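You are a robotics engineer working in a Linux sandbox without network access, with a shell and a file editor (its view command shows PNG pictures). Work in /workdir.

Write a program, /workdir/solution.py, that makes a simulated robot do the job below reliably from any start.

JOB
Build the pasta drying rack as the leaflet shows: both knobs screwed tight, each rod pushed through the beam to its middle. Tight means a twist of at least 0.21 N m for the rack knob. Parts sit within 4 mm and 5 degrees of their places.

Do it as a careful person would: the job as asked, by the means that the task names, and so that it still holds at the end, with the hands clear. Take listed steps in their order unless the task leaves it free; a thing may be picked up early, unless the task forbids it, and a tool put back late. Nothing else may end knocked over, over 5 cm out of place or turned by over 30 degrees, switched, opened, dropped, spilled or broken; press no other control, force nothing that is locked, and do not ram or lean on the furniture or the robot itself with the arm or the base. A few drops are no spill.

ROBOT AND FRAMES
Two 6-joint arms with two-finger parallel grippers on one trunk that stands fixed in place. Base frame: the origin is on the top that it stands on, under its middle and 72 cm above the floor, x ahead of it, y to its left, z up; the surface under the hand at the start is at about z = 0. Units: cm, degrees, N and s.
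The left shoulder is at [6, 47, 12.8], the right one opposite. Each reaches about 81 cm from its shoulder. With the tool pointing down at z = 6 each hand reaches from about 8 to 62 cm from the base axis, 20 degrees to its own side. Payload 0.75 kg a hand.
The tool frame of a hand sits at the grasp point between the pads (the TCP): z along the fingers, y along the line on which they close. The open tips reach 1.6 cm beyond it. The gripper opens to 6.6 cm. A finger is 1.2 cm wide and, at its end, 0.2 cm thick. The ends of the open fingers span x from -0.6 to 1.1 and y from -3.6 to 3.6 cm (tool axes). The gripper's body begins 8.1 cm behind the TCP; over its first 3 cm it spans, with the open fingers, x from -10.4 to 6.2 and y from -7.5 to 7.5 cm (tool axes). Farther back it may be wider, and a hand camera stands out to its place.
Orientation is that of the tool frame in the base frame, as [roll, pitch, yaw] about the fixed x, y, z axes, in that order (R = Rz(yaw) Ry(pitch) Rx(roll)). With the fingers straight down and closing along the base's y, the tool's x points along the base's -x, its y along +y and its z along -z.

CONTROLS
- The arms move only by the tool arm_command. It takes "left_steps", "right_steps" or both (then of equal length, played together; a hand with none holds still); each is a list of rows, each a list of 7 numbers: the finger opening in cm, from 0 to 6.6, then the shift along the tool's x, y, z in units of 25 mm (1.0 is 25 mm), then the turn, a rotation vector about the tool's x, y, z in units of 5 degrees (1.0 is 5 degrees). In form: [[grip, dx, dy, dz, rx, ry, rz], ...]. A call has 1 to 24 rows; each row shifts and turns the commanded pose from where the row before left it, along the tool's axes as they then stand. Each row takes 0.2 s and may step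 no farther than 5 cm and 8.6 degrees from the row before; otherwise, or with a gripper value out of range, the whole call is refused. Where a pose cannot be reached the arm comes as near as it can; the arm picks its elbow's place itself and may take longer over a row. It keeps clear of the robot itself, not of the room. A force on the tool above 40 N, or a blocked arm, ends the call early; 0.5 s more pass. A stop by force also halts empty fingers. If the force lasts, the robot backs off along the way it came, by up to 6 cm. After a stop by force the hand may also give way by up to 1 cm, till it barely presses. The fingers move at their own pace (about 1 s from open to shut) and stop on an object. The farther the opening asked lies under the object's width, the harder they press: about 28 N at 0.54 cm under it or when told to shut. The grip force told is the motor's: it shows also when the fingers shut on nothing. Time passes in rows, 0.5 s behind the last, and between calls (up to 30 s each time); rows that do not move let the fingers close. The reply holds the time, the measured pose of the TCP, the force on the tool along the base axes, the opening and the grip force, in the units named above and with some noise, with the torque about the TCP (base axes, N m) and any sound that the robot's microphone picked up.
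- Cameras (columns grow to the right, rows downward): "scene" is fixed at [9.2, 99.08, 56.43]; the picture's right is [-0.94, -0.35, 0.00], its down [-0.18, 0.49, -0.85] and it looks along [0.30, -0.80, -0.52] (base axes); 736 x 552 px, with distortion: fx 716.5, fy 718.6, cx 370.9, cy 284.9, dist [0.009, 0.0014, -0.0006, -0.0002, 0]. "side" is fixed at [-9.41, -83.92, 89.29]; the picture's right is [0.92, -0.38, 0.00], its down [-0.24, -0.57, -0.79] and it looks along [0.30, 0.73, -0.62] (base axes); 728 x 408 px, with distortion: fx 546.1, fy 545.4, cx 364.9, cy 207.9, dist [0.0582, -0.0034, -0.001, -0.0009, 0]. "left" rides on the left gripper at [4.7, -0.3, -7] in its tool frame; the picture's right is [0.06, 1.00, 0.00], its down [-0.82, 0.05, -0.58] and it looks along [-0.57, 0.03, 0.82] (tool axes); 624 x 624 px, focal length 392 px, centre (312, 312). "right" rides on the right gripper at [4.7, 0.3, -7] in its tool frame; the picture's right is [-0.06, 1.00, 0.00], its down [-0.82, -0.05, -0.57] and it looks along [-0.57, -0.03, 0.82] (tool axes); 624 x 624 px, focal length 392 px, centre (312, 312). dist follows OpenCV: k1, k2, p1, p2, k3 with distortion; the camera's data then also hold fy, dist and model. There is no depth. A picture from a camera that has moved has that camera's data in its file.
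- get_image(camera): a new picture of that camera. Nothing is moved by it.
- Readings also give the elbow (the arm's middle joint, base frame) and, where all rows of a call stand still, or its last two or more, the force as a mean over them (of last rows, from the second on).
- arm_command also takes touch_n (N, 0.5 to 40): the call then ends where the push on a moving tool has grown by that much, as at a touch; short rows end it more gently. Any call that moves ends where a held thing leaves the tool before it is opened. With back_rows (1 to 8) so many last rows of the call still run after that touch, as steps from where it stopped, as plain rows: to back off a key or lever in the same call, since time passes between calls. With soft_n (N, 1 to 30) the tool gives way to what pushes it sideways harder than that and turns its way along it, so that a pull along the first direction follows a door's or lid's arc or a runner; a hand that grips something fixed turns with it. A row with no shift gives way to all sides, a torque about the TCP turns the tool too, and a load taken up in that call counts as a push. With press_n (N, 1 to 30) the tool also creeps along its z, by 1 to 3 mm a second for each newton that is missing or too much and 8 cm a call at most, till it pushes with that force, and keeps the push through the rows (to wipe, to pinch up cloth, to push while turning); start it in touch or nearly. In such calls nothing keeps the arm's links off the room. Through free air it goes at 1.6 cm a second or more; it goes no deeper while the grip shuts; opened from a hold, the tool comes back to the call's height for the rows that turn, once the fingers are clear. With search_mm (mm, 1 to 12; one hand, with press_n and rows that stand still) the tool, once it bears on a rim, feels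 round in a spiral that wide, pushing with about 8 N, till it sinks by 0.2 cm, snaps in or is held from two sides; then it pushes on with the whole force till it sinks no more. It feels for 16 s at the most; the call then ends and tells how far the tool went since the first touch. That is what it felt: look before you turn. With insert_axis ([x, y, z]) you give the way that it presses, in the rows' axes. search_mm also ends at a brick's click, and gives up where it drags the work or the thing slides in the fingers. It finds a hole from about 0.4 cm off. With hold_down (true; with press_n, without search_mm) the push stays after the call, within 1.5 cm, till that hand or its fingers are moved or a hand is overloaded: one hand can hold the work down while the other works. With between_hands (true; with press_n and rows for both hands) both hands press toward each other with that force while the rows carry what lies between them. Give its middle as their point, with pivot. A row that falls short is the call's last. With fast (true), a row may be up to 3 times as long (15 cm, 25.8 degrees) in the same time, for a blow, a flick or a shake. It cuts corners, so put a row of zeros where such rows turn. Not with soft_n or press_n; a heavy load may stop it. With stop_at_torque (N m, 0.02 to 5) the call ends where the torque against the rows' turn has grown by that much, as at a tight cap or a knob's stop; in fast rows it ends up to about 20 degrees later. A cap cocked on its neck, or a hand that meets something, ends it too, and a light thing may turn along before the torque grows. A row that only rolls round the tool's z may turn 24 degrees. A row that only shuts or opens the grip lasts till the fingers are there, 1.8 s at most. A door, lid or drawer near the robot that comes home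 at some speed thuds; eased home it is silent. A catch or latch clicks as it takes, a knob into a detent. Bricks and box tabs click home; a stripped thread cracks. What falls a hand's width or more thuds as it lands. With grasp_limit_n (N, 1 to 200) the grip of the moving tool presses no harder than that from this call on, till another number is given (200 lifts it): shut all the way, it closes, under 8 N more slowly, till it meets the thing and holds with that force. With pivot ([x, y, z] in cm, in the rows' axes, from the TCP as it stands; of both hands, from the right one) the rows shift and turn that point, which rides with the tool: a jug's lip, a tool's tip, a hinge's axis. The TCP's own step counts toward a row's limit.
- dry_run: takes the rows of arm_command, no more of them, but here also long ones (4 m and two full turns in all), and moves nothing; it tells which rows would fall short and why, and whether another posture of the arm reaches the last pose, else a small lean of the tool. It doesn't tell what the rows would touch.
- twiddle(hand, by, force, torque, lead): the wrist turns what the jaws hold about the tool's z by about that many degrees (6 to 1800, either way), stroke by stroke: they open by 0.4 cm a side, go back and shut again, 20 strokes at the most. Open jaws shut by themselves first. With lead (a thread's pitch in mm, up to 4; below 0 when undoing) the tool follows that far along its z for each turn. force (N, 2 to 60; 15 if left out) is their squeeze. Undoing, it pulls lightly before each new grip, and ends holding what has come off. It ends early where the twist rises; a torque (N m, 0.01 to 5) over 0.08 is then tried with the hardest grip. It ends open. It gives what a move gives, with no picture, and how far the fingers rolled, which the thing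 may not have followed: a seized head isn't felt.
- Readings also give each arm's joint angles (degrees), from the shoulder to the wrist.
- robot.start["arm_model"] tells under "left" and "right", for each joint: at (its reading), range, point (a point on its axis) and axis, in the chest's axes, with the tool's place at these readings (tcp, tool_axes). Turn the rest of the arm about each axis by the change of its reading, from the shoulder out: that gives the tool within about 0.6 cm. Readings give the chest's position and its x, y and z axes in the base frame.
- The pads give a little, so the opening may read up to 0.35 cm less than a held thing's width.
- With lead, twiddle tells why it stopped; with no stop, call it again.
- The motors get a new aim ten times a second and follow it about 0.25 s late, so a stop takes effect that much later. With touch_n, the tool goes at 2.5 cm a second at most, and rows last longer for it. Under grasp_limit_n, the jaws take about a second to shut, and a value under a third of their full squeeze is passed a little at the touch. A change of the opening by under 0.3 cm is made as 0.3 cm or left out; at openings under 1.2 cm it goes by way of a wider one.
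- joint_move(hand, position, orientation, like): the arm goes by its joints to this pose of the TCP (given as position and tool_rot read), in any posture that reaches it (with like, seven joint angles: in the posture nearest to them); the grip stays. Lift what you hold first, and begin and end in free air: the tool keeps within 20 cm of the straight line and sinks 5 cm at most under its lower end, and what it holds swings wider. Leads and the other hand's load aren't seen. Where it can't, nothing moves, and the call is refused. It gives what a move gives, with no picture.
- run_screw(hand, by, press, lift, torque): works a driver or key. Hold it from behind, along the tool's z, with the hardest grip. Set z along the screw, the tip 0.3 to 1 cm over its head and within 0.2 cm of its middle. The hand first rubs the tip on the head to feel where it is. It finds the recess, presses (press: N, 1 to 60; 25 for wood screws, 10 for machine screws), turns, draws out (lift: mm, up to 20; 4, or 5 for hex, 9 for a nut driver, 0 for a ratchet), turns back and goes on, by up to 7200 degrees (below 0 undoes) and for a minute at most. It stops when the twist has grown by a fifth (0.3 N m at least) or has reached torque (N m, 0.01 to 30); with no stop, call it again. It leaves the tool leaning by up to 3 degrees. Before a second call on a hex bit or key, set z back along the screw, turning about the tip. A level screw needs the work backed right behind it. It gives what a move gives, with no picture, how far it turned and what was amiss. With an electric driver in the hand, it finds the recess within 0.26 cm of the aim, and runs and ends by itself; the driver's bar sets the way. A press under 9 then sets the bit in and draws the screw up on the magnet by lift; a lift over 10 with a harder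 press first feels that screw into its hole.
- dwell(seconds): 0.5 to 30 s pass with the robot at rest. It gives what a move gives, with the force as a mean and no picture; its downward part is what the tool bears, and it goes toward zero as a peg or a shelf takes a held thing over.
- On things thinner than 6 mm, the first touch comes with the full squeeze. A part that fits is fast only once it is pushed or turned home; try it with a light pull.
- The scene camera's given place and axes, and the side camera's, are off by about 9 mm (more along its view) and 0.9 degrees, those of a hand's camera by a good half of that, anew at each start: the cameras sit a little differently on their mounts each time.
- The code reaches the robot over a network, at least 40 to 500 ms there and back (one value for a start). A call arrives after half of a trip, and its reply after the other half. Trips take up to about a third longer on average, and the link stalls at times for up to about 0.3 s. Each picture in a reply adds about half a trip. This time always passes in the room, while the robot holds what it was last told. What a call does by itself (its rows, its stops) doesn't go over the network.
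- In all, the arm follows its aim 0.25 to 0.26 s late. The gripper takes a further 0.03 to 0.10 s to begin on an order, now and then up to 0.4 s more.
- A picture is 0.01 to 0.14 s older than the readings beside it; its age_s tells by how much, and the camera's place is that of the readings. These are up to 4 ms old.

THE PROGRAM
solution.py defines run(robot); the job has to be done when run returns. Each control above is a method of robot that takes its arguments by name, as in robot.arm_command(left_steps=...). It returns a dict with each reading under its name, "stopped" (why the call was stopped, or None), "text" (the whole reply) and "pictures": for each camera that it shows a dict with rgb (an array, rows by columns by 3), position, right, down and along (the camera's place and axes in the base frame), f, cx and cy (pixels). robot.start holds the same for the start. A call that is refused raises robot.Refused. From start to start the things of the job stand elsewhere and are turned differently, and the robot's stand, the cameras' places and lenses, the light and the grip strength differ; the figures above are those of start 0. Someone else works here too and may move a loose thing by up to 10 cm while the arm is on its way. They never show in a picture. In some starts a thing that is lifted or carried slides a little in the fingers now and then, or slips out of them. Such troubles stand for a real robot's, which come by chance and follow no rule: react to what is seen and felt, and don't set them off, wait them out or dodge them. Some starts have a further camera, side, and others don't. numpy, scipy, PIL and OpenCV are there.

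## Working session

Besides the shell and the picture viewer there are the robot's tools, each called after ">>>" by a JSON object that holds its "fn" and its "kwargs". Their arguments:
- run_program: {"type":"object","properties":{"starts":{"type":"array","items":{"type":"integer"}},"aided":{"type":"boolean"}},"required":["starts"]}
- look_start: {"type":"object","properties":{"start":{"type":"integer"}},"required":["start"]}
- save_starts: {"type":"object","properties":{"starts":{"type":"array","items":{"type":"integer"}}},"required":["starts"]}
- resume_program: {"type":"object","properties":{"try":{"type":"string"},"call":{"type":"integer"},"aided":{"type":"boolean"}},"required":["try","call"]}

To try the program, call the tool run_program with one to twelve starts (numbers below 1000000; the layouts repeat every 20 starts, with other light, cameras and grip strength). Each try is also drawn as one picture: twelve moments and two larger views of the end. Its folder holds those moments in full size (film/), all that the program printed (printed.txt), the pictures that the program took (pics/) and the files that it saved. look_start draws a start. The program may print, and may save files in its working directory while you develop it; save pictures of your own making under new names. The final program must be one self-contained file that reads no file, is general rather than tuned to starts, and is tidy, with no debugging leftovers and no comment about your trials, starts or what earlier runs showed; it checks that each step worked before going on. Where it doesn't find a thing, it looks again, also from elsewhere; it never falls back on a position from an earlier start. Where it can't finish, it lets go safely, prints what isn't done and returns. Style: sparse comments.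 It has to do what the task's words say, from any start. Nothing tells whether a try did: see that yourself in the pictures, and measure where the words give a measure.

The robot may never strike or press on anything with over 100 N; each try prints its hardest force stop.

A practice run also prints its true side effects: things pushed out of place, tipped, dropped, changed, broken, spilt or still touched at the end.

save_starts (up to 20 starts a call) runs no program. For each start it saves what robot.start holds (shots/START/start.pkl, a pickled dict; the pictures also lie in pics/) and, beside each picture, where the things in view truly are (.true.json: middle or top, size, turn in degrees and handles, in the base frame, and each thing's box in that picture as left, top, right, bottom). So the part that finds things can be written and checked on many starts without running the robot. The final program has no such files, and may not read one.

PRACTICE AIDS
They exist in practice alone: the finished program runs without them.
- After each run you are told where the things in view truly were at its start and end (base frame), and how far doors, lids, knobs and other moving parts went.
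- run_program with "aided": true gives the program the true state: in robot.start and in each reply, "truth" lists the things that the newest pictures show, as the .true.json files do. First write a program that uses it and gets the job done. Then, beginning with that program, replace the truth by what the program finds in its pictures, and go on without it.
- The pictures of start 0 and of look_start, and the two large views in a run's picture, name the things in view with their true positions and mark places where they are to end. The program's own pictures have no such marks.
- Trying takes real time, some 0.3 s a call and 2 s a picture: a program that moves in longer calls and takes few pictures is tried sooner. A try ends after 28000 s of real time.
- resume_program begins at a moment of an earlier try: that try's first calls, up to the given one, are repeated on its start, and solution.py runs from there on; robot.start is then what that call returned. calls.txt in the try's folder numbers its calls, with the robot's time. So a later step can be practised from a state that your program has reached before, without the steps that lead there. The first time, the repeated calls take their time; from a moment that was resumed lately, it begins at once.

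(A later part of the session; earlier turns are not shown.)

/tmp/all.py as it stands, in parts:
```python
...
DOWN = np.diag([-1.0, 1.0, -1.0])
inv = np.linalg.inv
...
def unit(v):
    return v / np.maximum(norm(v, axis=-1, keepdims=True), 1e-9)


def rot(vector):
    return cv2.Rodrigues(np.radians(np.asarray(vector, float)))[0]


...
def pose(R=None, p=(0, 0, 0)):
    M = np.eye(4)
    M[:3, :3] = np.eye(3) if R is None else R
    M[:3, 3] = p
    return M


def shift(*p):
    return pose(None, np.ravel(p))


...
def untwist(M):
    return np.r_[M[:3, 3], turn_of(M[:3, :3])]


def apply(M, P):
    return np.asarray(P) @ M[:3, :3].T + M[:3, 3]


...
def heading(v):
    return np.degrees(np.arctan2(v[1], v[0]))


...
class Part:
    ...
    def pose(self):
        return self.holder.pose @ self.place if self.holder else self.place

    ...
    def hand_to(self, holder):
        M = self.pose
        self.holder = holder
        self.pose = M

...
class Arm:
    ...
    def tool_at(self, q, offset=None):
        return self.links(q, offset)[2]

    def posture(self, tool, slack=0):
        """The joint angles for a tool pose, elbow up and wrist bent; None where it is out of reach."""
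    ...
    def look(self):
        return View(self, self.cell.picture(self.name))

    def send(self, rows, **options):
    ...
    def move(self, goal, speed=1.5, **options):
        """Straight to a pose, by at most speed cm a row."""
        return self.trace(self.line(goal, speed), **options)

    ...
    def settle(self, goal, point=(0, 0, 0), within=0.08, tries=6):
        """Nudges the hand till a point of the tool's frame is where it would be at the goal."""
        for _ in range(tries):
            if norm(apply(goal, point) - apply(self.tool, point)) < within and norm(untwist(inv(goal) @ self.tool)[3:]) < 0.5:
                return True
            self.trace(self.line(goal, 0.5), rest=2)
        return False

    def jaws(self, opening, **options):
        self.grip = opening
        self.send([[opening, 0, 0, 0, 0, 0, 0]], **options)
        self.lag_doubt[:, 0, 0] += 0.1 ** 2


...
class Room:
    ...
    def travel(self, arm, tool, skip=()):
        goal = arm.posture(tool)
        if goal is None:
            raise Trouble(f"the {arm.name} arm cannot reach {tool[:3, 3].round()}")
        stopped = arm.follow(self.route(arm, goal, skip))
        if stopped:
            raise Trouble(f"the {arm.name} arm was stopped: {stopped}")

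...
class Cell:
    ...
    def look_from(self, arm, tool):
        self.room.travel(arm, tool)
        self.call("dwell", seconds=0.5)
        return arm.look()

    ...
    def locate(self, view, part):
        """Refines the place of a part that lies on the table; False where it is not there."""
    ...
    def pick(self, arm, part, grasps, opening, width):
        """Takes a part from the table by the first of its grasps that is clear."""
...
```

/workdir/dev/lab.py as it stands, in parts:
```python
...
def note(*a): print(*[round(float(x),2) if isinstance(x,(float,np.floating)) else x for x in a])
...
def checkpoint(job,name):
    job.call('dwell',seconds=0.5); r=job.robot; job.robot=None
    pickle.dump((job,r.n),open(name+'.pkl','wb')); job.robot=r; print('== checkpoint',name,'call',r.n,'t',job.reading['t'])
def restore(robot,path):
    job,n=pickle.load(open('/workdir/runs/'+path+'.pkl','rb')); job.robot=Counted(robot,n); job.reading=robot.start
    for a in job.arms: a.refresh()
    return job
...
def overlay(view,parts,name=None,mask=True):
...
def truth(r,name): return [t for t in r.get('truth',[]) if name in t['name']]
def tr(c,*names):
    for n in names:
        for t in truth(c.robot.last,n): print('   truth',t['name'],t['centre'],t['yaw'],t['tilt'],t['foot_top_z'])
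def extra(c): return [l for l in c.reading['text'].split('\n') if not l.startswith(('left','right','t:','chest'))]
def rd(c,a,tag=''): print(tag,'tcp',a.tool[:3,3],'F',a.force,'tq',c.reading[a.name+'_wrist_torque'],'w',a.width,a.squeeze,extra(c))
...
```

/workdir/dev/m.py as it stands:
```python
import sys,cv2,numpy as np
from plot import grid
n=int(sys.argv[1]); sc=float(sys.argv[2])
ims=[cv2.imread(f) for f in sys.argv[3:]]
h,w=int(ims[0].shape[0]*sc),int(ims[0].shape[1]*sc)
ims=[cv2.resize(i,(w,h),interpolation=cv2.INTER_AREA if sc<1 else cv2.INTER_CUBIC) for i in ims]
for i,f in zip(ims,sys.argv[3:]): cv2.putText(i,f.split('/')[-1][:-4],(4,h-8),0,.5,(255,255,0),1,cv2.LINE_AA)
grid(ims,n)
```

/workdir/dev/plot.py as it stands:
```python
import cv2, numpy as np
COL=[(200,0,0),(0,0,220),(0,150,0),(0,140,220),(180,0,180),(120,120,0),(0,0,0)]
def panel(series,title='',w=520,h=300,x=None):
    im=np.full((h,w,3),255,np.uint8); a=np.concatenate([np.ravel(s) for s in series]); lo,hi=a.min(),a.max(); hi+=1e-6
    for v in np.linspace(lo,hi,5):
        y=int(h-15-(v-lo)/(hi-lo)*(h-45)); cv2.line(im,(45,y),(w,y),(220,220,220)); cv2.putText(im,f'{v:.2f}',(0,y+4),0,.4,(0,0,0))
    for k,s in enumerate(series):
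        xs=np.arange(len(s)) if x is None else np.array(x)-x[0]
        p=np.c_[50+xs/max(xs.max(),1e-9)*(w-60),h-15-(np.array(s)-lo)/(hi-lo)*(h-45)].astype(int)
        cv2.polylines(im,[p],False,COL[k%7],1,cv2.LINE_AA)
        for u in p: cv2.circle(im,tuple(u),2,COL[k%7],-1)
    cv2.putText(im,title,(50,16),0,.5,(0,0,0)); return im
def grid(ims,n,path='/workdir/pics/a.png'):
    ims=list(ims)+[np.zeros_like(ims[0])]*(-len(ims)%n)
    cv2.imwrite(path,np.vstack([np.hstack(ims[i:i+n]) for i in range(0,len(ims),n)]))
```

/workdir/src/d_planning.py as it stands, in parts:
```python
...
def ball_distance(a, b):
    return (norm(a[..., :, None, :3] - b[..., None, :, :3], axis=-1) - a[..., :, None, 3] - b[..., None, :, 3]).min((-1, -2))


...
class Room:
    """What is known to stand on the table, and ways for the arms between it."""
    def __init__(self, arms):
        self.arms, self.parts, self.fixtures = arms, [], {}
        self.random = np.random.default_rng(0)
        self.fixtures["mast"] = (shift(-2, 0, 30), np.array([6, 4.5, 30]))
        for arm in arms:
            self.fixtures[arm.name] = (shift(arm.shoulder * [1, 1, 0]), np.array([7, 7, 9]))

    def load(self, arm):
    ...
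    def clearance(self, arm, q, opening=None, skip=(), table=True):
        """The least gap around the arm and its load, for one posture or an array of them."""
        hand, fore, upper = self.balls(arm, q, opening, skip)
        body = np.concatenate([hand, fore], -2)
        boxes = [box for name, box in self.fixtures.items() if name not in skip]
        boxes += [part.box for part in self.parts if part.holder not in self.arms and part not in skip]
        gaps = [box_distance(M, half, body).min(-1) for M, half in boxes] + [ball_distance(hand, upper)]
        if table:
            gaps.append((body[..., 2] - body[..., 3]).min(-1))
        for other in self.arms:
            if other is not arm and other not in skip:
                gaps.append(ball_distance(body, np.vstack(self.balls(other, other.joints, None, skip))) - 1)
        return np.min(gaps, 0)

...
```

```bash
cd /workdir; cat runs/024_start0/printed.txt
```

```text
    truth [35.1, 16.1, 27.5] 149.0 1 [26.3, 28.7]
{'by': 360, 'lead': 1.0} 296.6 [35.73 16.33 28.37] [-2.1  1.6 -2. ] [-0.06, 0.0, -0.01] 4.44 ['fingers rolled: 360.0', 'strokes: 3']
t: 296.6
left_position: [35.0, 16.81, 28.38]
left_tool_rot: [-179.2, 2.1, 7.8]
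left_force: [-2.1, 1.6, -2.0]
left_mean force: [-2.06, 1.88, -1.91]
left_wrist_torque: [-0.06, 0.0, -0.01]
left_width: 4.44
left_grasp_force: 0.0
left_joint angles: [45.6, 15.3, 0.0, 59.0, 1.2, 107.7, -126.3]
left_elbow: [15.5, 37.3, 40.2]
right_position: [25.12, -26.43, 24.34]
right_tool_rot: [178.6, -1.7, 179.2]
right_force: [0.1, 0.3, 0.2]
right_mean force: [0.19, -0.02, 0.12]
right_wrist_torque: [0.03, 0.02, 0.02]
right_width: 6.61
right_grasp_force: 0.0
right_joint angles: [45.6, -14.7, 0.0, 102.9, 2.2, 92.0, 46.4]
right_elbow: [4.7, -48.3, 43.31]
chest position: [-0.0, -0.01, 12.8]
chest axes: [[1.0, 0.0, 0.0], [0.0, 1.0, 0.0], [0.0, 0.0, 1.0]]
fingers rolled: 360.0
strokes: 3 {'stopped': None, 't': 296.6, 'chest position': [-0.0, -0.01, 12.8], 'chest axes': [[1.0, 0.0, 0.0], [0.0, 1.0, 0.0], [0.0, 0.0, 1.0]], 'fingers rolled': 360.0, 'strokes': 3, 'truth': [{'name': 'drying rack base', 'centre': [33.3, 30.1, 1.3], 'size': [32.0, 11.0, 2.6], 'yaw': -83.0, 'tilt': 0, 'foot_top_z': [0.0, 2.6]}, {'name': 'drilled beam', 'centre': [33.3, 30.2, 23.9], 'size': [32.0, 2.8, 2.8], 'yaw': -83.0, 'tilt': 0, 'foot_top_z': [22.5, 25.3]}, {'name': 'rack post', 'centre': [31.6, 44.0, 13.5], 'size': [2.2, 2.2, 25.9], 'yaw': -173.0, 'tilt': 0, 'foot_top_z': [0.5, 26.4]}, {'name': 'rack post', 'centre': [35.1, 16.2, 13.5], 'size': [2.2, 2.2, 25.9], 'yaw': -84.0, 'tilt': 0, 'foot_top_z': [0.5, 26.4]}, {'name': 'drying rod', 'centre': [36.2, -1.1, 1.7], 'size': [1.0, 24.0, 1.0], 'yaw': -94.0, 'tilt': 11, 'foot_top_z': [1.1, 2.3]}, {'name': 'drying rod', 'centre': [35.2, -5.0, 1.7], 'size': [1.0, 24.0, 1.0], 'yaw': -94.0, 'tilt': 11, 'foot_top_z': [1.1, 2.3]}, {'name': 'drying rod', 'centre': [35.4, -9.1, 1.7], 'size': [1.0, 24.0, 1.0], 'yaw': -94.0, 'tilt': 11, 'foot_top_z': [1.1, 2.3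]}, {'name': 'drying rod', 'centre': [35.5, -13.1, 1.7], 'size': [1.0, 24.0, 1.0], 'yaw': -94.0, 'tilt': 11, 'foot_top_z': [1.1, 2.3]}, {'name': 'drying rod', 'centre': [34.5, -17.0, 1.7], 'size': [1.0, 24.0, 1.0], 'yaw': -94.0, 'tilt': 11, 'foot_top_z': [1.1, 2.3]}, {'name': 'drying rod', 'centre': [34.4, -21.0, 1.7], 'size': [1.0, 24.0, 1.0], 'yaw': -94.0, 'tilt': 11, 'foot_top_z': [1.1, 2.3]}, {'name': 'drying rod', 'centre': [33.5, -25.0, 1.7], 'size': [1.0, 24.0, 1.0], 'yaw': -94.0, 'tilt': 11, 'foot_top_z': [1.1, 2.3]}, {'name': 'rack knob', 'centre': [35.1, 16.2, 27.1], 'size': [3.0, 3.0, 2.4], 'yaw': 145.0, 'tilt': 0, 'foot_top_z': [25.9, 28.2]}, {'name': 'rack knob', 'centre': [14.2, 33.3, 1.2], 'size': [3.0, 3.0, 2.4], 'yaw': 30.0, 'tilt': 0, 'foot_top_z': [0.0, 2.4]}, {'name': 'press barrel', 'centre': [32.0, -34.5, 4.8], 'size': [5.4, 5.4, 9.5], 'yaw': -90.0, 'tilt': 0, 'foot_top_z': [0.0, 9.5]}, {'name': 'bronze pasta die', 'centre': [23.5, -34.0, 0.8], 'size': [3.8, 3.8, 1.6], 'yaw': 0.0, 'tilt': 0, 'foot_top_z': [0.0, 1.6]}, {'name': 'pasta dough', 'centre': [42.0, -34.0, 3.5], 'size': [3.5, 3.5, 5.0], 'yaw': 0.0, 'tilt': 0, 'foot_top_z': [1.0, 6.0]}], 'pictures': {}}
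    truth [35.1, 16.2, 27.1] 145.0 0 [25.9, 28.2]
{'by': 720, 'lead': 1.0} 372.2 [35.57 16.43 27.55] [ 2.1 -0.5  0.6] [0.01, -0.1, 0.0] 6.61 ['fingers rolled: 561.0', 'strokes: 5']
    truth [35.1, 16.2, 26.9] -53.0 0 [25.7, 28.1]
{'by': 720, 'lead': 1.0} 440.5 [36.06 16.21 28.13] [-0.2 -0.8  0.8] [0.04, 0.09, 0.0] 6.61 ['fingers rolled: 350.0', 'strokes: 6']
    truth [35.1, 16.2, 26.8] -36.0 0 [25.6, 28.0]
{'by': 720, 'lead': 1.0} 501.9 [35.9  16.21 27.93] [-1.4  1.  -3. ] [-0.04, -0.07, 0.02] 6.54 ['fingers rolled: 720.0', 'strokes: 5']
    truth [35.1, 16.2, 26.6] -27.0 0 [25.4, 27.8]
STOPPED twiddle it turns too hard, or the strokes slip, at about 0.70 N m
{'by': 720, 'lead': 1.0} 605.9 [35.93 16.19 25.98] [-0.7  1.6 -1.3] [-0.06, -0.02, -0.01] 6.61 ['fingers rolled: 460.0', 'strokes: 6', 'stopped: it turns too hard, or the strokes slip, at about 0.70 N m']
    truth [35.2, 16.5, 26.5] -130.0 0 [25.3, 27.7]
STOPPED twiddle the twist at the wrist rose to the torque asked for
{'by': 720, 'lead': 1.0, 'torque': 0.3} 619.7 [35.94 16.12 25.95] [ 0.3 -2.   0.8] [0.02, 0.05, 0.03] 4.44 ['fingers rolled: 0.0', 'strokes: 2', 'stopped: the twist at the wrist rose to the torque asked for']
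    truth [35.2, 16.5, 26.5] -130.0 0 [25.3, 27.7]
```

```bash
cd /workdir; cat > solution.py <<'E'
import sys; sys.path.insert(0,'/workdir/dev')
from lab import *
def run(robot):
    c=restore(robot,'023_start0/knob'); L,R=c.arms; room=c.room; base=c.base; beam=c.beam; knob=c.knobs[0]
    knob.place=pose(knob.place[:3,:3],(0.02,0,.95))
    def t(tag=''):
        tq=c.reading['left_wrist_torque']; F=L.force
        L.look()
        print(tag,'j6 %.1f'%L.joints[5],'tcp',apply(inv(seat),L.tool[:3,3]),F,tq,L.width,[(x['centre'],x['yaw'],x['foot_top_z']) for x in truth(c.robot.last,'knob') if x['centre'][2]>9],[x['yaw'] for x in truth(c.robot.last,'base')])
    seat=base.pose@shift(0,-14,25.2)
    def over(z,j6):
        q=L.posture(seat@pose(DOWN,(0,0,z+.95)),-30); q[5]=j6; return L.tool_at(q)
    def roll(to,step=20,**kw):
        d=to-L.joints[5]; n=int(abs(d)/step)+1
        return L.send([[L.grip,0,0,0,0,0,d/n/5]]*n,**kw)
    for z in (1.3,1.0,.7,.4):
        L.move(over(z,-150),.1,free=False); t(z)
    z=.7
    for k in range(10):
        s=roll(150,15,stop_at_torque=.12); t('fwd'); 
        if s: break
        z-=.083
        L.jaws(4.0); roll(-150); L.move(over(z,-150),.3,rest=1); L.jaws(0)
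    knob.pose=seat; knob.hand_to(base)
    checkpoint(c,'snug')
    if L.joints[5]>90:
        L.jaws(4.0); roll(-100); L.move(over(0,-100),.3,rest=1); L.jaws(0)
    for k in range(14):
        L.send([[0,0,0,0,0,0,.4]]*2+[[0]*7]*2); t('step')
        if abs(c.reading['left_wrist_torque'][2])>.42: break
    print(extra(c))
    L.jaws(4.5); L.move(shift(5*Z)@L.tool)
    knob=c.knobs[1]
    def grasps(k):
        for yaw in (0,30,-30,60,-60,90,-90): yield pose(rot(yaw*Z)@DOWN,(*k.pose[:2,3],2.3))
    c.pick(L,knob,grasps,5.0,2.9); rd(c,L,'knob'); note(knob.place[:3,3])
    L.move(shift(8*Z)@L.tool,rest=2)
    seat=base.pose@shift(0,14,25.2)
    room.travel(L,over(4,-150)); L.move(over(1.6,-150),.4); L.settle(over(1.6,-150)); t()
    for z in (1.0,.7,.4):
        L.move(over(z,-150),.1,free=False); t(z)
    z=.7
    for k in range(10):
        s=roll(150,15,stop_at_torque=.3); t('fwd'); 
        if s: break
        z-=.083
        L.jaws(4.0); roll(-150); L.move(over(z,-150),.3,rest=1); L.jaws(0)
    print(extra(c))
    knob.pose=seat; knob.hand_to(base)
    L.jaws(4.5); L.move(shift(5*Z)@L.tool)
    checkpoint(c,'knobs')
E
```

```text
(no output)
```

>>> {"fn": "resume_program", "kwargs": {"try": "023_start0", "call": 151, "aided": true}}

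```text
start 0: the program crashed; ended at 400 s after 76 calls; force stops 0; side effects: none; picture: runs/025_start0/film.png
truly, at the start (base frame, cm): drying rack base middle [34.4, 22.9, 1.3], turned -83.0 degrees; drilled beam middle [48.3, 23.4, 1.4], turned -91.0 degrees; rack post middle [39.4, 53.5, 1.1], turned -108.0 degrees; rack post middle [35.2, 44.5, 1.1], turned -93.0 degrees; drying rod middle [36.2, -1.1, 1.7], turned -94.0 degrees; drying rod middle [35.2, -5.0, 1.7], turned -94.0 degrees; drying rod middle [35.4, -9.1, 1.7], turned -94.0 degrees; drying rod middle [35.5, -13.1, 1.7], turned -94.0 degrees; drying rod middle [34.5, -17.0, 1.7], turned -94.0 degrees; drying rod middle [34.4, -21.0, 1.7], turned -94.0 degrees; drying rod middle [33.5, -25.0, 1.7], turned -94.0 degrees; rack knob middle [17.8, 19.3, 1.2], turned 52.0 degrees; rack knob middle [14.2, 33.3, 1.2], turned 30.0 degrees; rod rest middle [35.0, -13.1, 1.0], turned -94.0 degrees; press barrel middle [32.0, -34.5, 4.8], turned -90.0 degrees; bronze pasta die middle [23.5, -34.0, 0.8], turned 0.0 degrees
truly, at the end (base frame, cm): drying rack base middle [33.2, 30.2, 1.3], turned -83.0 degrees; drilled beam middle [33.2, 30.1, 23.9], turned -83.0 degrees; rack post middle [31.6, 44.0, 13.5], turned -173.0 degrees; rack post middle [34.9, 16.3, 13.5], turned -84.0 degrees; drying rod middle [36.2, -1.1, 1.7], turned -94.0 degrees; drying rod middle [35.2, -5.0, 1.7], turned -94.0 degrees; drying rod middle [35.4, -9.1, 1.7], turned -94.0 degrees; drying rod middle [35.5, -13.1, 1.7], turned -94.0 degrees; drying rod middle [34.5, -17.0, 1.7], turned -94.0 degrees; drying rod middle [34.4, -21.0, 1.7], turned -94.0 degrees; drying rod middle [33.5, -25.0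, 1.7], turned -94.0 degrees; rack knob middle [34.9, 16.3, 26.5], turned 139.0 degrees; rack knob middle [14.2, 33.3, 1.2], turned 30.0 degrees; press barrel middle [32.0, -34.5, 4.8], turned -90.0 degrees; bronze pasta die middle [23.5, -34.0, 0.8], turned 0.0 degrees; pasta dough middle [42.0, -34.0, 3.5], turned 0.0 degrees
[-83.0]
0.7 j6 -150.0 tcp [-0.04 -0.01  1.71] [ 5.1 -4.1  2.7] [0.08, 0.08, 0.0] 2.83 [([35.0, 16.2, 27.2], 153.0, [26.0, 28.5])] [-83.0]
0.4 j6 -150.0 tcp [-0.1  -0.06  1.59] [-1.5  1.7  4.2] [-0.1, -0.08, 0.02] 2.83 [([35.0, 16.2, 27.1], 153.0, [25.9, 28.3])] [-83.0]
fwd j6 149.4 tcp [-0.   -0.09  1.46] [ 2.4 -1.2 10.1] [0.09, 0.08, 0.04] 2.8 [([35.1, 16.2, 27.0], -148.0, [25.8, 28.2])] [-83.0]
fwd j6 149.5 tcp [ 0.09 -0.01  1.57] [ 0.2 -1.4 -0.7] [0.04, 0.14, 0.0] 2.8 [([35.0, 16.3, 27.1], -87.0, [25.9, 28.3])] [-83.0]
fwd j6 149.7 tcp [-0.09  0.09  1.46] [ 2.6 -2.7  0. ] [-0.11, -0.07, 0.06] 2.83 [([35.1, 16.3, 26.8], -28.0, [25.7, 28.0])] [-83.0]
fwd j6 149.4 tcp [ 0.05 -0.04  1.71] [ 1.4 -2.1  0. ] [0.07, 0.14, 0.03] 2.83 [([35.1, 16.2, 26.8], 33.0, [25.6, 28.0])] [-83.0]
fwd j6 149.4 tcp [-0.05  0.11  1.3 ] [ 1.5 -0.7 -0.4] [0.19, -0.08, 0.05] 2.83 [([35.1, 16.3, 26.7], 92.0, [25.5, 27.9])] [-83.0]
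fwd j6 149.4 tcp [ 0.05 -0.12  1.55] [-3.1  2.6  0.7] [-0.22, -0.03, 0.05] 2.83 [([35.1, 16.2, 26.6], 152.0, [25.5, 27.8])] [-83.0]
fwd j6 149.3 tcp [-0.05  0.11  1.03] [1.1 0.5 0.8] [0.08, -0.1, 0.04] 2.8 [([35.1, 16.3, 26.5], -149.0, [25.3, 27.7])] [-83.0]
STOPPED arm_command stopped in row 6 (left hand): the torque grew by the amount asked; the commanded pose is now the measured one
fwd j6 -87.2 tcp [0.08 0.08 1.21] [ 2.5 -0.6  0.5] [0.11, 0.15, -0.29] 2.8 [([35.1, 16.3, 26.6], 146.0, [25.4, 27.8])] [-83.0]
== checkpoint snug call 205 t 372.6
step j6 -85.4 tcp [0.1  0.08 1.21] [-3.   2.7 -0.6] [-0.17, -0.02, 0.02] 2.8 [([35.1, 16.3, 26.6], 144.0, [25.4, 27.8])] [-83.0]
step j6 -83.3 tcp [0.1  0.1  1.21] [-2.3  2.7  0.7] [-0.06, 0.01, 0.31] 2.8 [([35.1, 16.4, 26.6], 143.0, [25.4, 27.8])] [-83.0]
step j6 -79.7 tcp [0.13 0.09 1.21] [-2.2  2.1  0.2] [-0.08, -0.03, 0.39] 2.8 [([35.1, 16.3, 26.6], 141.0, [25.4, 27.8])] [-83.0]
step j6 -76.1 tcp [0.15 0.07 1.2 ] [ 1.3 -1.1  2.6] [0.23, 0.21, 0.44] 2.83 [([35.2, 16.3, 26.6], 138.0, [25.4, 27.8])] [-83.0]
[]
Traceback (most recent call last):
  File "solution.py", line 36, in run
    c.pick(L,knob,grasps,5.0,2.9); rd(c,L,'knob'); note(knob.place[:3,3])
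    ~~~~~~^^^^^^^^^^^^^^^^^^^^^^^
  File "/tmp/all.py", line 759, in pick
    raise Trouble(f"missed the {part.kind}")
lab.Trouble: missed the knob
```

```bash
cd /workdir; ls runs | tail -2; head -24 runs/$(ls runs | tail -1)/printed.txt | cut -c1-200
```

```text
024_start0
025_start0
1.3 j6 -150.0 tcp [-0.05 -0.03  2.37] [ 4.5 -3.7  3.1] [-0.01, -0.03, 0.05] 2.87 [([35.0, 16.2, 27.9], 156.0, [26.7, 29.1])] [-83.0]
1.0 j6 -150.0 tcp [-0.04 -0.12  1.99] [ 1.2 -1.9  2.2] [0.09, 0.03, 0.02] 2.87 [([35.1, 16.1, 27.5], 156.0, [26.3, 28.7])] [-83.0]
0.7 j6 -150.0 tcp [-0.04 -0.01  1.71] [ 5.1 -4.1  2.7] [0.08, 0.08, 0.0] 2.83 [([35.0, 16.2, 27.2], 153.0, [26.0, 28.5])] [-83.0]
0.4 j6 -150.0 tcp [-0.1  -0.06  1.59] [-1.5  1.7  4.2] [-0.1, -0.08, 0.02] 2.83 [([35.0, 16.2, 27.1], 153.0, [25.9, 28.3])] [-83.0]
fwd j6 149.4 tcp [-0.   -0.09  1.46] [ 2.4 -1.2 10.1] [0.09, 0.08, 0.04] 2.8 [([35.1, 16.2, 27.0], -148.0, [25.8, 28.2])] [-83.0]
fwd j6 149.5 tcp [ 0.09 -0.01  1.57] [ 0.2 -1.4 -0.7] [0.04, 0.14, 0.0] 2.8 [([35.0, 16.3, 27.1], -87.0, [25.9, 28.3])] [-83.0]
fwd j6 149.7 tcp [-0.09  0.09  1.46] [ 2.6 -2.7  0. ] [-0.11, -0.07, 0.06] 2.83 [([35.1, 16.3, 26.8], -28.0, [25.7, 28.0])] [-83.0]
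fwd j6 149.4 tcp [ 0.05 -0.04  1.71] [ 1.4 -2.1  0. ] [0.07, 0.14, 0.03] 2.83 [([35.1, 16.2, 26.8], 33.0, [25.6, 28.0])] [-83.0]
fwd j6 149.4 tcp [-0.05  0.11  1.3 ] [ 1.5 -0.7 -0.4] [0.19, -0.08, 0.05] 2.83 [([35.1, 16.3, 26.7], 92.0, [25.5, 27.9])] [-83.0]
fwd j6 149.4 tcp [ 0.05 -0.12  1.55] [-3.1  2.6  0.7] [-0.22, -0.03, 0.05] 2.83 [([35.1, 16.2, 26.6], 152.0, [25.5, 27.8])] [-83.0]
fwd j6 149.3 tcp [-0.05  0.11  1.03] [1.1 0.5 0.8] [0.08, -0.1, 0.04] 2.8 [([35.1, 16.3, 26.5], -149.0, [25.3, 27.7])] [-83.0]
STOPPED arm_command stopped in row 6 (left hand): the torque grew by the amount asked; the commanded pose is now the measured one
fwd j6 -87.2 tcp [0.08 0.08 1.21] [ 2.5 -0.6  0.5] [0.11, 0.15, -0.29] 2.8 [([35.1, 16.3, 26.6], 146.0, [25.4, 27.8])] [-83.0]
== checkpoint snug call 205 t 372.6
step j6 -85.4 tcp [0.1  0.08 1.21] [-3.   2.7 -0.6] [-0.17, -0.02, 0.02] 2.8 [([35.1, 16.3, 26.6], 144.0, [25.4, 27.8])] [-83.0]
step j6 -83.3 tcp [0.1  0.1  1.21] [-2.3  2.7  0.7] [-0.06, 0.01, 0.31] 2.8 [([35.1, 16.4, 26.6], 143.0, [25.4, 27.8])] [-83.0]
step j6 -79.7 tcp [0.13 0.09 1.21] [-2.2  2.1  0.2] [-0.08, -0.03, 0.39] 2.8 [([35.1, 16.3, 26.6], 141.0, [25.4, 27.8])] [-83.0]
step j6 -76.1 tcp [0.15 0.07 1.2 ] [ 1.3 -1.1  2.6] [0.23, 0.21, 0.44] 2.83 [([35.2, 16.3, 26.6], 138.0, [25.4, 27.8])] [-83.0]
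[]
Traceback (most recent call last):
```

```bash
cd /workdir; tail -12 runs/025_start0/calls.txt; ls runs/025_start0/pics | tail -4; ls runs/025_start0/film; python dev/m.py 3 0.7 $(ls runs/025_start0/pics/*.png | tail -2) $(ls runs/025_start0/film/*.png | tail -1)
```

```text
216 383.6 s arm_command
217 387.9 s arm_command
218 389.1 s dwell
219 389.2 s get_image
220 391.7 s arm_command
221 392.9 s dwell
222 393.1 s get_image
223 394.3 s arm_command
224 396.2 s arm_command
225 397.7 s arm_command
226 399.2 s arm_command
227 400.3 s arm_command
264_left.json
264_left.png
267_left.json
267_left.png
00_191s.png
01_204s.png
02_227s.png
03_240s.png
04_253s.png
05_267s.png
06_300s.png
07_318s.png
08_337s.png
09_355s.png
10_394s.png
11_400s.png
```

View /workdir/pics/a.png

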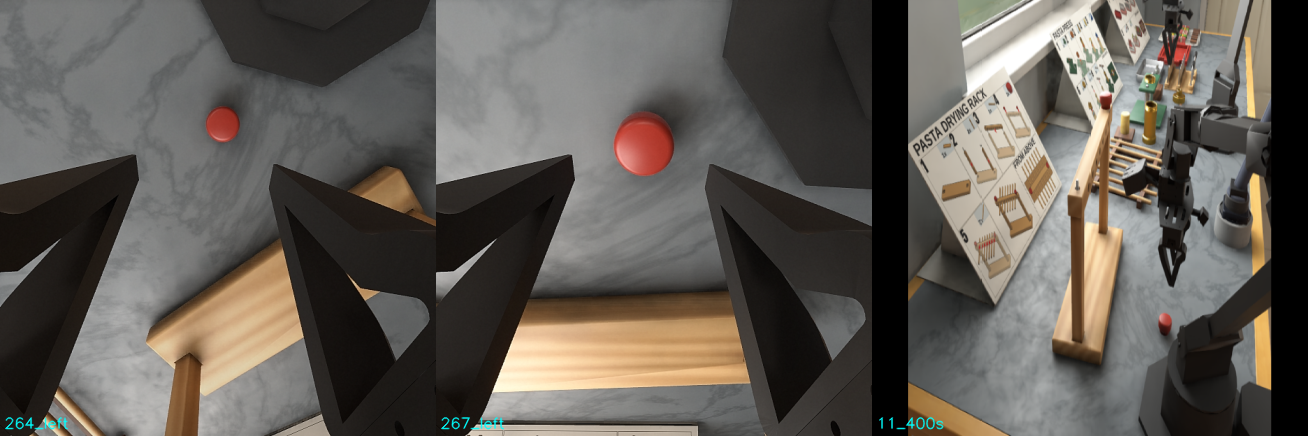

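```bash
cd /workdir; cat > solution.py <<'E'
import sys; sys.path.insert(0,'/workdir/dev')
from lab import *
def run(robot):
    c=restore(robot,'025_start0/snug'); L,R=c.arms; room=c.room; base=c.base; beam=c.beam; knob=c.knobs[1]
    rd(c,L); note(L.joints,L.grip)
    L.grip=5.0; L.command=L.tool_at(L.read_joints,0)
    v=L.look(); note(knob.pose[:3,3],c.locate(v,knob),knob.pose[:3,3])
    g=pose(DOWN,(*knob.pose[:2,3],2.3))
    L.move(shift(.5*Z)@g,.8); rd(c,L); L.move(g,.3,rest=1); rd(c,L); note(L.joints)
    L.look(); L.jaws(0); rd(c,L); L.look()
E
```

```text
(no output)
```

>>> {"fn": "resume_program", "kwargs": {"try": "025_start0", "call": 222, "aided": true}}

```text
start 0: the program ran to its end; ended at 399 s after 6 calls; force stops 0; side effects: none; picture: runs/026_start0/film.png
truly, at the start (base frame, cm): drying rack base middle [34.4, 22.9, 1.3], turned -83.0 degrees; drilled beam middle [48.3, 23.4, 1.4], turned -91.0 degrees; rack post middle [39.4, 53.5, 1.1], turned -108.0 degrees; rack post middle [35.2, 44.5, 1.1], turned -93.0 degrees; drying rod middle [36.2, -1.1, 1.7], turned -94.0 degrees; drying rod middle [35.2, -5.0, 1.7], turned -94.0 degrees; drying rod middle [35.4, -9.1, 1.7], turned -94.0 degrees; drying rod middle [35.5, -13.1, 1.7], turned -94.0 degrees; drying rod middle [34.5, -17.0, 1.7], turned -94.0 degrees; drying rod middle [34.4, -21.0, 1.7], turned -94.0 degrees; drying rod middle [33.5, -25.0, 1.7], turned -94.0 degrees; rack knob middle [17.8, 19.3, 1.2], turned 52.0 degrees; rack knob middle [14.2, 33.3, 1.2], turned 30.0 degrees; rod rest middle [35.0, -13.1, 1.0], turned -94.0 degrees; press barrel middle [32.0, -34.5, 4.8], turned -90.0 degrees; bronze pasta die middle [23.5, -34.0, 0.8],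 turned 0.0 degrees
truly, at the end (base frame, cm): drying rack base middle [33.2, 30.2, 1.3], turned -83.0 degrees; drilled beam middle [33.2, 30.1, 23.9], turned -83.0 degrees; rack post middle [31.6, 44.0, 13.5], turned -173.0 degrees; rack post middle [34.9, 16.3, 13.5], turned -84.0 degrees; drying rod middle [36.2, -1.1, 1.7], turned -94.0 degrees; drying rod middle [35.2, -5.0, 1.7], turned -94.0 degrees; drying rod middle [35.4, -9.1, 1.7], turned -94.0 degrees; drying rod middle [35.5, -13.1, 1.7], turned -94.0 degrees; drying rod middle [34.5, -17.0, 1.7], turned -94.0 degrees; drying rod middle [34.4, -21.0, 1.7], turned -94.0 degrees; drying rod middle [33.5, -25.0, 1.7], turned -94.0 degrees; rack knob middle [34.9, 16.3, 26.5], turned 139.0 degrees; rack knob middle [14.2, 33.3, 1.2], turned 30.0 degrees; press barrel middle [32.0, -34.5, 4.8], turned -90.0 degrees; bronze pasta die middle [23.5, -34.0, 0.8], turned 0.0 degrees; pasta dough middle [42.0, -34.0, 3.5], turned 0.0 degrees
 tcp [14.95 33.3   7.23] F [ 2.4 -2.   0.8] tq [0.05, 0.08, -0.02] w 5.0 0.1 ['taken']
[-57.22 -29.79 148.86   0.45  61.4  -57.62] 0
[15.1  33.37  1.2 ] False [15.1  33.37  1.2 ]
 tcp [14.97 33.41  6.56] F [-0.2 -0.3  1.5] tq [0.08, 0.0, -0.01] w 5.0 0.1 []
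 tcp [14.67 33.96  7.98] F [0.6 0.2 1.9] tq [0.1, 0.06, -0.01] w 5.0 0.0 []
[-56.65 -32.59 148.95   0.3   64.01 -57.42]
 tcp [14.62 33.98  7.88] F [ 0.4 -0.8  1.6] tq [0.04, 0.03, -0.01] w 0.0 22.0 []
```

```bash
cd /workdir; cat > solution.py <<'E'
import sys; sys.path.insert(0,'/workdir/dev')
from lab import *
def run(robot):
    c=restore(robot,'025_start0/snug'); L,R=c.arms
    L.command=L.tool_at(L.read_joints,0)
    def dry(*tools):
        rows=[]; last=L.command
        for T in tools: rows.append([5.0,*(untwist(inv(last)@T)/np.repeat([2.5,5],3)).round(4).tolist()]); last=T
        return robot.dry_run(left_steps=rows)
    r=dry(pose(DOWN,(14.2,33.3,2.3))); print(r)
    log=[]
    for az in (-58,-20):
      for rad in (12,14,16,18,20,22):
        out=[]
        for yaw in (0,45,90,135,160,-45,-90,-135):
            d=rot(az*Z)@X; R_=rot((az+yaw)*Z)@DOWN
            p=L.shoulder*[1,1,0]+rad*d
            r=dry(pose(DOWN,L.shoulder*[1,1,0]+26*d+12*Z),pose(rot(az*Z)@DOWN,L.shoulder*[1,1,0]+26*d+12*Z),pose(R_,L.shoulder*[1,1,0]+26*d+12*Z),pose(R_,p+12*Z),pose(R_,p+2.3*Z))
            log.append((az,rad,yaw,r['text'])); out.append('short' in r['text'])
        print(az,rad,np.array(out).astype(int))
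    open('dry.txt','w').write('\n'.join(map(str,log)))
E
```

```text
(no output)
```

>>> {"fn": "resume_program", "kwargs": {"try": "025_start0", "call": 222}}

```text
start 0: the program ran to its end; ended at 412 s after 97 calls; force stops 0; side effects: none; picture: runs/027_start0/film.png
truly, at the start (base frame, cm): drying rack base middle [34.4, 22.9, 1.3], turned -83.0 degrees; drilled beam middle [48.3, 23.4, 1.4], turned -91.0 degrees; rack post middle [39.4, 53.5, 1.1], turned -108.0 degrees; rack post middle [35.2, 44.5, 1.1], turned -93.0 degrees; drying rod middle [36.2, -1.1, 1.7], turned -94.0 degrees; drying rod middle [35.2, -5.0, 1.7], turned -94.0 degrees; drying rod middle [35.4, -9.1, 1.7], turned -94.0 degrees; drying rod middle [35.5, -13.1, 1.7], turned -94.0 degrees; drying rod middle [34.5, -17.0, 1.7], turned -94.0 degrees; drying rod middle [34.4, -21.0, 1.7], turned -94.0 degrees; drying rod middle [33.5, -25.0, 1.7], turned -94.0 degrees; rack knob middle [17.8, 19.3, 1.2], turned 52.0 degrees; rack knob middle [14.2, 33.3, 1.2], turned 30.0 degrees; rod rest middle [35.0, -13.1, 1.0], turned -94.0 degrees; press barrel middle [32.0, -34.5, 4.8], turned -90.0 degrees; bronze pasta die middle [23.5, -34.0, 0.8], turned 0.0 degrees
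truly, at the end (base frame, cm): drying rack base middle [33.2, 30.2, 1.3], turned -83.0 degrees; drilled beam middle [33.2, 30.1, 23.9], turned -83.0 degrees; rack post middle [31.6, 44.0, 13.5], turned -173.0 degrees; rack post middle [34.9, 16.3, 13.5], turned -84.0 degrees; drying rod middle [36.2, -1.1, 1.7], turned -94.0 degrees; drying rod middle [35.2, -5.0, 1.7], turned -94.0 degrees; drying rod middle [35.4, -9.1, 1.7], turned -94.0 degrees; drying rod middle [35.5, -13.1, 1.7], turned -94.0 degrees; drying rod middle [34.5, -17.0, 1.7], turned -94.0 degrees; drying rod middle [34.4, -21.0, 1.7], turned -94.0 degrees; drying rod middle [33.5, -25.0, 1.7], turned -94.0 degrees; rack knob middle [34.9, 16.3, 26.5], turned 139.0 degrees; rack knob middle [14.2, 33.3, 1.2], turned 30.0 degrees; press barrel middle [32.0, -34.5, 4.8], turned -90.0 degrees; bronze pasta die middle [23.5, -34.0, 0.8], turned 0.0 degrees; pasta dough middle [42.0, -34.0, 3.5], turned 0.0 degrees
{'stopped': None, 'text': "left hand would fall short: row 1 (row 1: the arm would meet the robot's body; short by 3.5 cm and 2.0 degrees; no clear posture reaches the last pose from here; it does with the tool turned by [11.0, 11.0, 0.0] degrees about the base axes)", 'left hand would fall short': "row 1 (row 1: the arm would meet the robot's body; short by 3.5 cm and 2.0 degrees; no clear posture reaches the last pose from here; it does with the tool turned by [11.0, 11.0, 0.0] degrees about the base axes)", 'pictures': {}}
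-58 12 [1 1 1 1 1 1 1 1]
-58 14 [0 1 1 1 1 1 1 1]
-58 16 [0 1 1 0 0 0 1 1]
-58 18 [0 0 0 0 0 0 0 0]
-58 20 [0 0 0 0 0 0 0 0]
-58 22 [0 0 0 0 0 0 0 0]
-20 12 [1 1 1 1 1 1 1 1]
-20 14 [1 1 1 1 1 1 1 1]
-20 16 [0 1 1 1 0 1 1 1]
-20 18 [0 0 0 0 0 0 0 0]
-20 20 [0 0 0 0 0 0 0 0]
-20 22 [0 0 0 0 0 0 0 0]
```

```bash
cd /workdir; cut -c1-420 runs/027_start0/dry.txt | sed -n '1p;3p;9p;17p;19p;21p;25p;33p;41p;44p'
```

```text
(-58, 12, 0, "left hand would fall short: row 5 (row 5: the arm would meet the robot's body; short by 7.5 cm and 0.0 degrees; no clear posture reaches the last pose from here; it does with the tool turned by [7.0, 29.0, 0.0] degrees about the base axes)")
(-58, 12, 90, "left hand would fall short: row 5 (row 5: the arm would meet the robot's body; short by 7.7 cm and 0.0 degrees; no clear posture reaches the last pose from here)")
(-58, 14, 0, 'every row is in reach')
(-58, 16, 0, 'every row is in reach')
(-58, 16, 90, "left hand would fall short: row 5 (row 5: the arm would meet the robot's body; short by 2.8 cm and 0.0 degrees; no clear posture reaches the last pose from here; it does with the tool turned by [3.0, 15.0, 0.0] degrees about the base axes)")
(-58, 16, 160, 'every row is in reach')
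(-58, 18, 0, 'every row is in reach')
(-58, 20, 0, 'every row is in reach')
(-58, 22, 0, 'every row is in reach')
(-58, 22, 135, 'every row is in reach')
```

```bash
cd /workdir; python - <<'E'
def sub(f,a,b):
    s=open(f).read(); assert a in s,(f,a); open(f,'w').write(s.replace(a,b,1))
f='src/d_planning.py'
sub(f,'''        for arm in arms:
            self.fixtures[arm.name] = (shift(arm.shoulder * [1, 1, 0]), np.array([7, 7, 9]))
''','''        self.feet = np.array([[*arm.shoulder[:2], z, 8.7] for arm in arms for z in (2, 6, 10)])
''')
sub(f,'''+ [ball_distance(hand, upper)]''','''+ [ball_distance(hand, np.concatenate([upper, self.feet + 0 * upper[..., :1, :]], -2))]''')
E
cat > solution.py <<'E'
import sys; sys.path.insert(0,'/workdir/dev')
from lab import *
def run(robot):
    c=restore(robot,'025_start0/snug'); L,R=c.arms; room=c.room; base=c.base; beam=c.beam; knob=c.knobs[1]
    c.robot.n=222; L.grip=5.0; L.command=L.tool_at(L.read_joints,0)
    room.feet=Room(c.arms).feet; room.fixtures.pop('left'); room.fixtures.pop('right')
    def t(tag=''):
        tq=c.reading['left_wrist_torque']; F=L.force
        print(tag,'j6 %.1f'%L.joints[5],'tcp',apply(inv(seat),L.tool[:3,3]),F,tq,L.width,[(x['centre'],x['yaw']) for x in truth(c.robot.last,'knob') if x['centre'][1]>30],[x['yaw'] for x in truth(c.robot.last,'base')])
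    def over(z,j6):
        q=L.posture(seat@pose(DOWN,(0,0,z+.95)),-30); q[5]=j6; return L.tool_at(q)
    def roll(to,step=20,**kw):
        d=to-L.joints[5]; n=int(abs(d)/step)+1
        return L.send([[L.grip,0,0,0,0,0,d/n/5]]*n,**kw)
    g=pose(rot(-58*Z)@DOWN,(15.0,33.35,2.3)); room.travel(L,shift(5*Z)@g); L.move(g,.5,rest=1); L.jaws(0); knob.hand_to(L); rd(c,L); note(knob.place[:3,3])
    L.move(shift(8*Z)@L.tool,rest=2)
    seat=base.pose@shift(0,14,25.2)
    room.travel(L,over(4,-150)); L.move(over(1.6,-150),.4); L.settle(over(1.6,-150)); L.look(); t()
    for z in (1.0,.7,.4):
        L.move(over(z,-150),.1,free=False); t(z)
    z=.7
    for k in range(10):
        s=roll(150,12,stop_at_torque=.08); t('fwd'); 
        if s: break
        z-=.083
        L.jaws(4.0); roll(-150); L.move(over(z,-150),.3,rest=1); L.jaws(0)
    L.jaws(4.0); roll(-100); L.move(over(0,-100),.3,rest=1); L.jaws(0)
    for k in range(25):
        L.send([[0,0,0,0,0,0,.6]]); t('step')
        if abs(c.reading['left_wrist_torque'][2])>.42: break
    knob.pose=seat; knob.hand_to(base)
    L.jaws(4.5); L.move(shift(5*Z)@L.tool); L.look(); t()
    checkpoint(c,'knobs')
    rod=max(c.rods,key=lambda p:p.pose[1,3])
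    def grasps(p):
        for lean,roll in itertools.product((25,),(0,-10,-20,-30,-40)): yield pose(rot(heading(p.pose[:3,0])*Z)@rot(roll*X)@rot(-lean*Y)@DOWN,apply(p.pose,-3.5*X))@shift(-.6*Z)
    c.pick(L,rod,grasps,2.8,.95); rd(c,L,'rod'); note(rod.place); overlay(L.look(),room.parts,'a0.png')
    L.move(shift(8*Z)@L.tool,rest=2)
    hole=beam.pose@shift(-1.4,0,0)
    def holding(*o):
        ax=rod.place[:3,0]; y=unit(Y-ax*ax[1]); F=pose(np.c_[ax,y,np.cross(ax,y)],rod.place[:3,3]+12*ax)
        return hole@shift(o)@inv(F)
    v=c.look_from(L,holding(-3,0,-1)); overlay(v,room.parts,'a1.png'); tr(c,'rod','beam')
    checkpoint(c,'rod')
E
```

```text
(no output)
```

>>> {"fn": "resume_program", "kwargs": {"try": "025_start0", "call": 222, "aided": true}}

```text
start 0: the program ran to its end; ended at 588 s after 92 calls; force stops 0; side effects: dr rod0 is still touched; picture: runs/028_start0/film.png
truly, at the start (base frame, cm): drying rack base middle [34.4, 22.9, 1.3], turned -83.0 degrees; drilled beam middle [48.3, 23.4, 1.4], turned -91.0 degrees; rack post middle [39.4, 53.5, 1.1], turned -108.0 degrees; rack post middle [35.2, 44.5, 1.1], turned -93.0 degrees; drying rod middle [36.2, -1.1, 1.7], turned -94.0 degrees; drying rod middle [35.2, -5.0, 1.7], turned -94.0 degrees; drying rod middle [35.4, -9.1, 1.7], turned -94.0 degrees; drying rod middle [35.5, -13.1, 1.7], turned -94.0 degrees; drying rod middle [34.5, -17.0, 1.7], turned -94.0 degrees; drying rod middle [34.4, -21.0, 1.7], turned -94.0 degrees; drying rod middle [33.5, -25.0, 1.7], turned -94.0 degrees; rack knob middle [17.8, 19.3, 1.2], turned 52.0 degrees; rack knob middle [14.2, 33.3, 1.2], turned 30.0 degrees; rod rest middle [35.0, -13.1, 1.0], turned -94.0 degrees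; press barrel middle [32.0, -34.5, 4.8], turned -90.0 degrees; bronze pasta die middle [23.5, -34.0, 0.8], turned 0.0 degrees
truly, at the end (base frame, cm): drying rack base middle [33.4, 30.2, 1.3], turned -84.0 degrees; drilled beam middle [33.3, 30.2, 23.9], turned -84.0 degrees; rack post middle [31.8, 44.1, 13.5], turned -175.0 degrees; rack post middle [34.9, 16.3, 13.5], turned -85.0 degrees; drying rod middle [17.2, 28.2, 22.6], turned -83.0 degrees; drying rod middle [35.2, -5.2, 1.7], turned -94.0 degrees; drying rod middle [35.4, -9.2, 1.7], turned -95.0 degrees; drying rod middle [35.5, -13.2, 1.7], turned -94.0 degrees; drying rod middle [34.5, -17.2, 1.7], turned -95.0 degrees; drying rod middle [34.3, -21.2, 1.7], turned -94.0 degrees; drying rod middle [33.5, -25.1, 1.7], turned -95.0 degrees; rack knob middle [34.9, 16.3, 26.5], turned 139.0 degrees; rack knob middle [31.8, 44.1, 26.5], turned -154.0 degrees; press barrel middle [32.0, -34.5, 4.8], turned -90.0 degrees; bronze pasta die middle [23.5, -34.0, 0.8], turned 0.0 degrees; pasta dough middle [42.0, -34.0, 3.5], turned 0.0 degrees
 161.0)] [-83.0]
fwd j6 149.3 tcp [ 0.14 -0.1   1.05] [-0.9 -0.2 -0.6] [0.12, 0.06, 0.04] 2.8 [([31.7, 43.9, 26.6], -138.0)] [-83.0]
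fwd j6 149.6 tcp [-0.14  0.    0.99] [ 2.5 -0.9 -0.2] [0.19, -0.05, 0.04] 2.8 [([31.5, 44.0, 26.5], -78.0)] [-83.0]
STOPPED arm_command stopped in row 6 (left hand): the torque grew by the amount asked; the commanded pose is now the measured one
fwd j6 -95.3 tcp [0.04 0.02 1.11] [ 0.5  0.7 -0.1] [-0.02, -0.18, -0.1] 2.8 [([31.7, 44.1, 26.5], -133.0)] [-83.0]
step j6 -99.0 tcp [0.17 0.03 1.1 ] [ 2.2 -0.2  4.2] [0.02, 0.15, 0.14] 2.83 [([31.8, 44.1, 26.5], -135.0)] [-84.0]
step j6 -96.2 tcp [0.17 0.03 1.1 ] [ 2.4 -1.4  0.4] [-0.04, -0.02, 0.19] 2.8 [([31.8, 44.1, 26.5], -137.0)] [-84.0]
step j6 -93.3 tcp [0.17 0.06 1.09] [ 1.5 -0.1 -0.5] [-0.01, 0.01, 0.23] 2.8 [([31.8, 44.1, 26.5], -139.0)] [-84.0]
step j6 -90.6 tcp [0.17 0.07 1.09] [ 3.  -0.5  2.6] [-0.07, 0.1, 0.23] 2.8 [([31.8, 44.1, 26.5], -141.0)] [-84.0]
step j6 -88.0 tcp [0.15 0.07 1.09] [2.6 0.4 1.7] [-0.05, 0.09, 0.23] 2.8 [([31.8, 44.1, 26.5], -143.0)] [-84.0]
step j6 -84.9 tcp [0.13 0.07 1.11] [-0.2  0.   0.4] [0.02, -0.17, 0.3] 2.8 [([31.8, 44.1, 26.5], -145.0)] [-84.0]
step j6 -82.2 tcp [0.14 0.07 1.09] [ 1.3 -0.4  0.9] [0.01, 0.09, 0.29] 2.8 [([31.8, 44.1, 26.5], -148.0)] [-84.0]
step j6 -79.3 tcp [0.15 0.07 1.1 ] [ 1.2 -1.2  1.2] [-0.02, 0.07, 0.37] 2.8 [([31.8, 44.1, 26.5], -150.0)] [-84.0]
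step j6 -76.5 tcp [0.13 0.06 1.11] [ 0.1 -1.  -0.3] [-0.05, -0.15, 0.41] 2.83 [([31.8, 44.1, 26.5], -152.0)] [-84.0]
step j6 -73.8 tcp [0.13 0.03 1.1 ] [ 0.9 -1.5  0.8] [0.02, 0.09, 0.44] 2.83 [([31.8, 44.1, 26.5], -154.0)] [-84.0]
 j6 -70.7 tcp [ 0.27 -0.06  6.08] [-2.3  1.1 -2.8] [-0.04, -0.08, -0.04] 4.51 [([31.8, 44.1, 26.5], -154.0)] [-84.0]
== checkpoint knobs call 297 t 557.5
rod tcp [33.47 -1.02  2.51] F [-1.8  4.7  4.1] tq [-0.09, 0.01, -0.02] w 0.88 28.2 []
[[-0.9  -0.   -0.43 -2.95]
 [ 0.    1.   -0.01  0.19]
 [ 0.43 -0.01 -0.9   2.33]
 [ 0.    0.    0.    1.  ]]
   truth drying rod [17.2, 28.2, 22.7] -83.0 13 [22.0, 23.3]
   truth drying rod [35.2, -5.2, 1.7] -94.0 11 [1.1, 2.3]
   truth drying rod [35.4, -9.2, 1.7] -95.0 11 [1.1, 2.3]
   truth drying rod [35.5, -13.2, 1.7] -94.0 11 [1.1, 2.3]
   truth drying rod [34.5, -17.2, 1.7] -95.0 11 [1.1, 2.3]
   truth drying rod [34.3, -21.2, 1.7] -94.0 11 [1.1, 2.3]
   truth drying rod [33.5, -25.1, 1.7] -95.0 11 [1.1, 2.3]
   truth drilled beam [33.3, 30.2, 23.9] -84.0 0 [22.5, 25.3]
== checkpoint rod call 314 t 587.7
```

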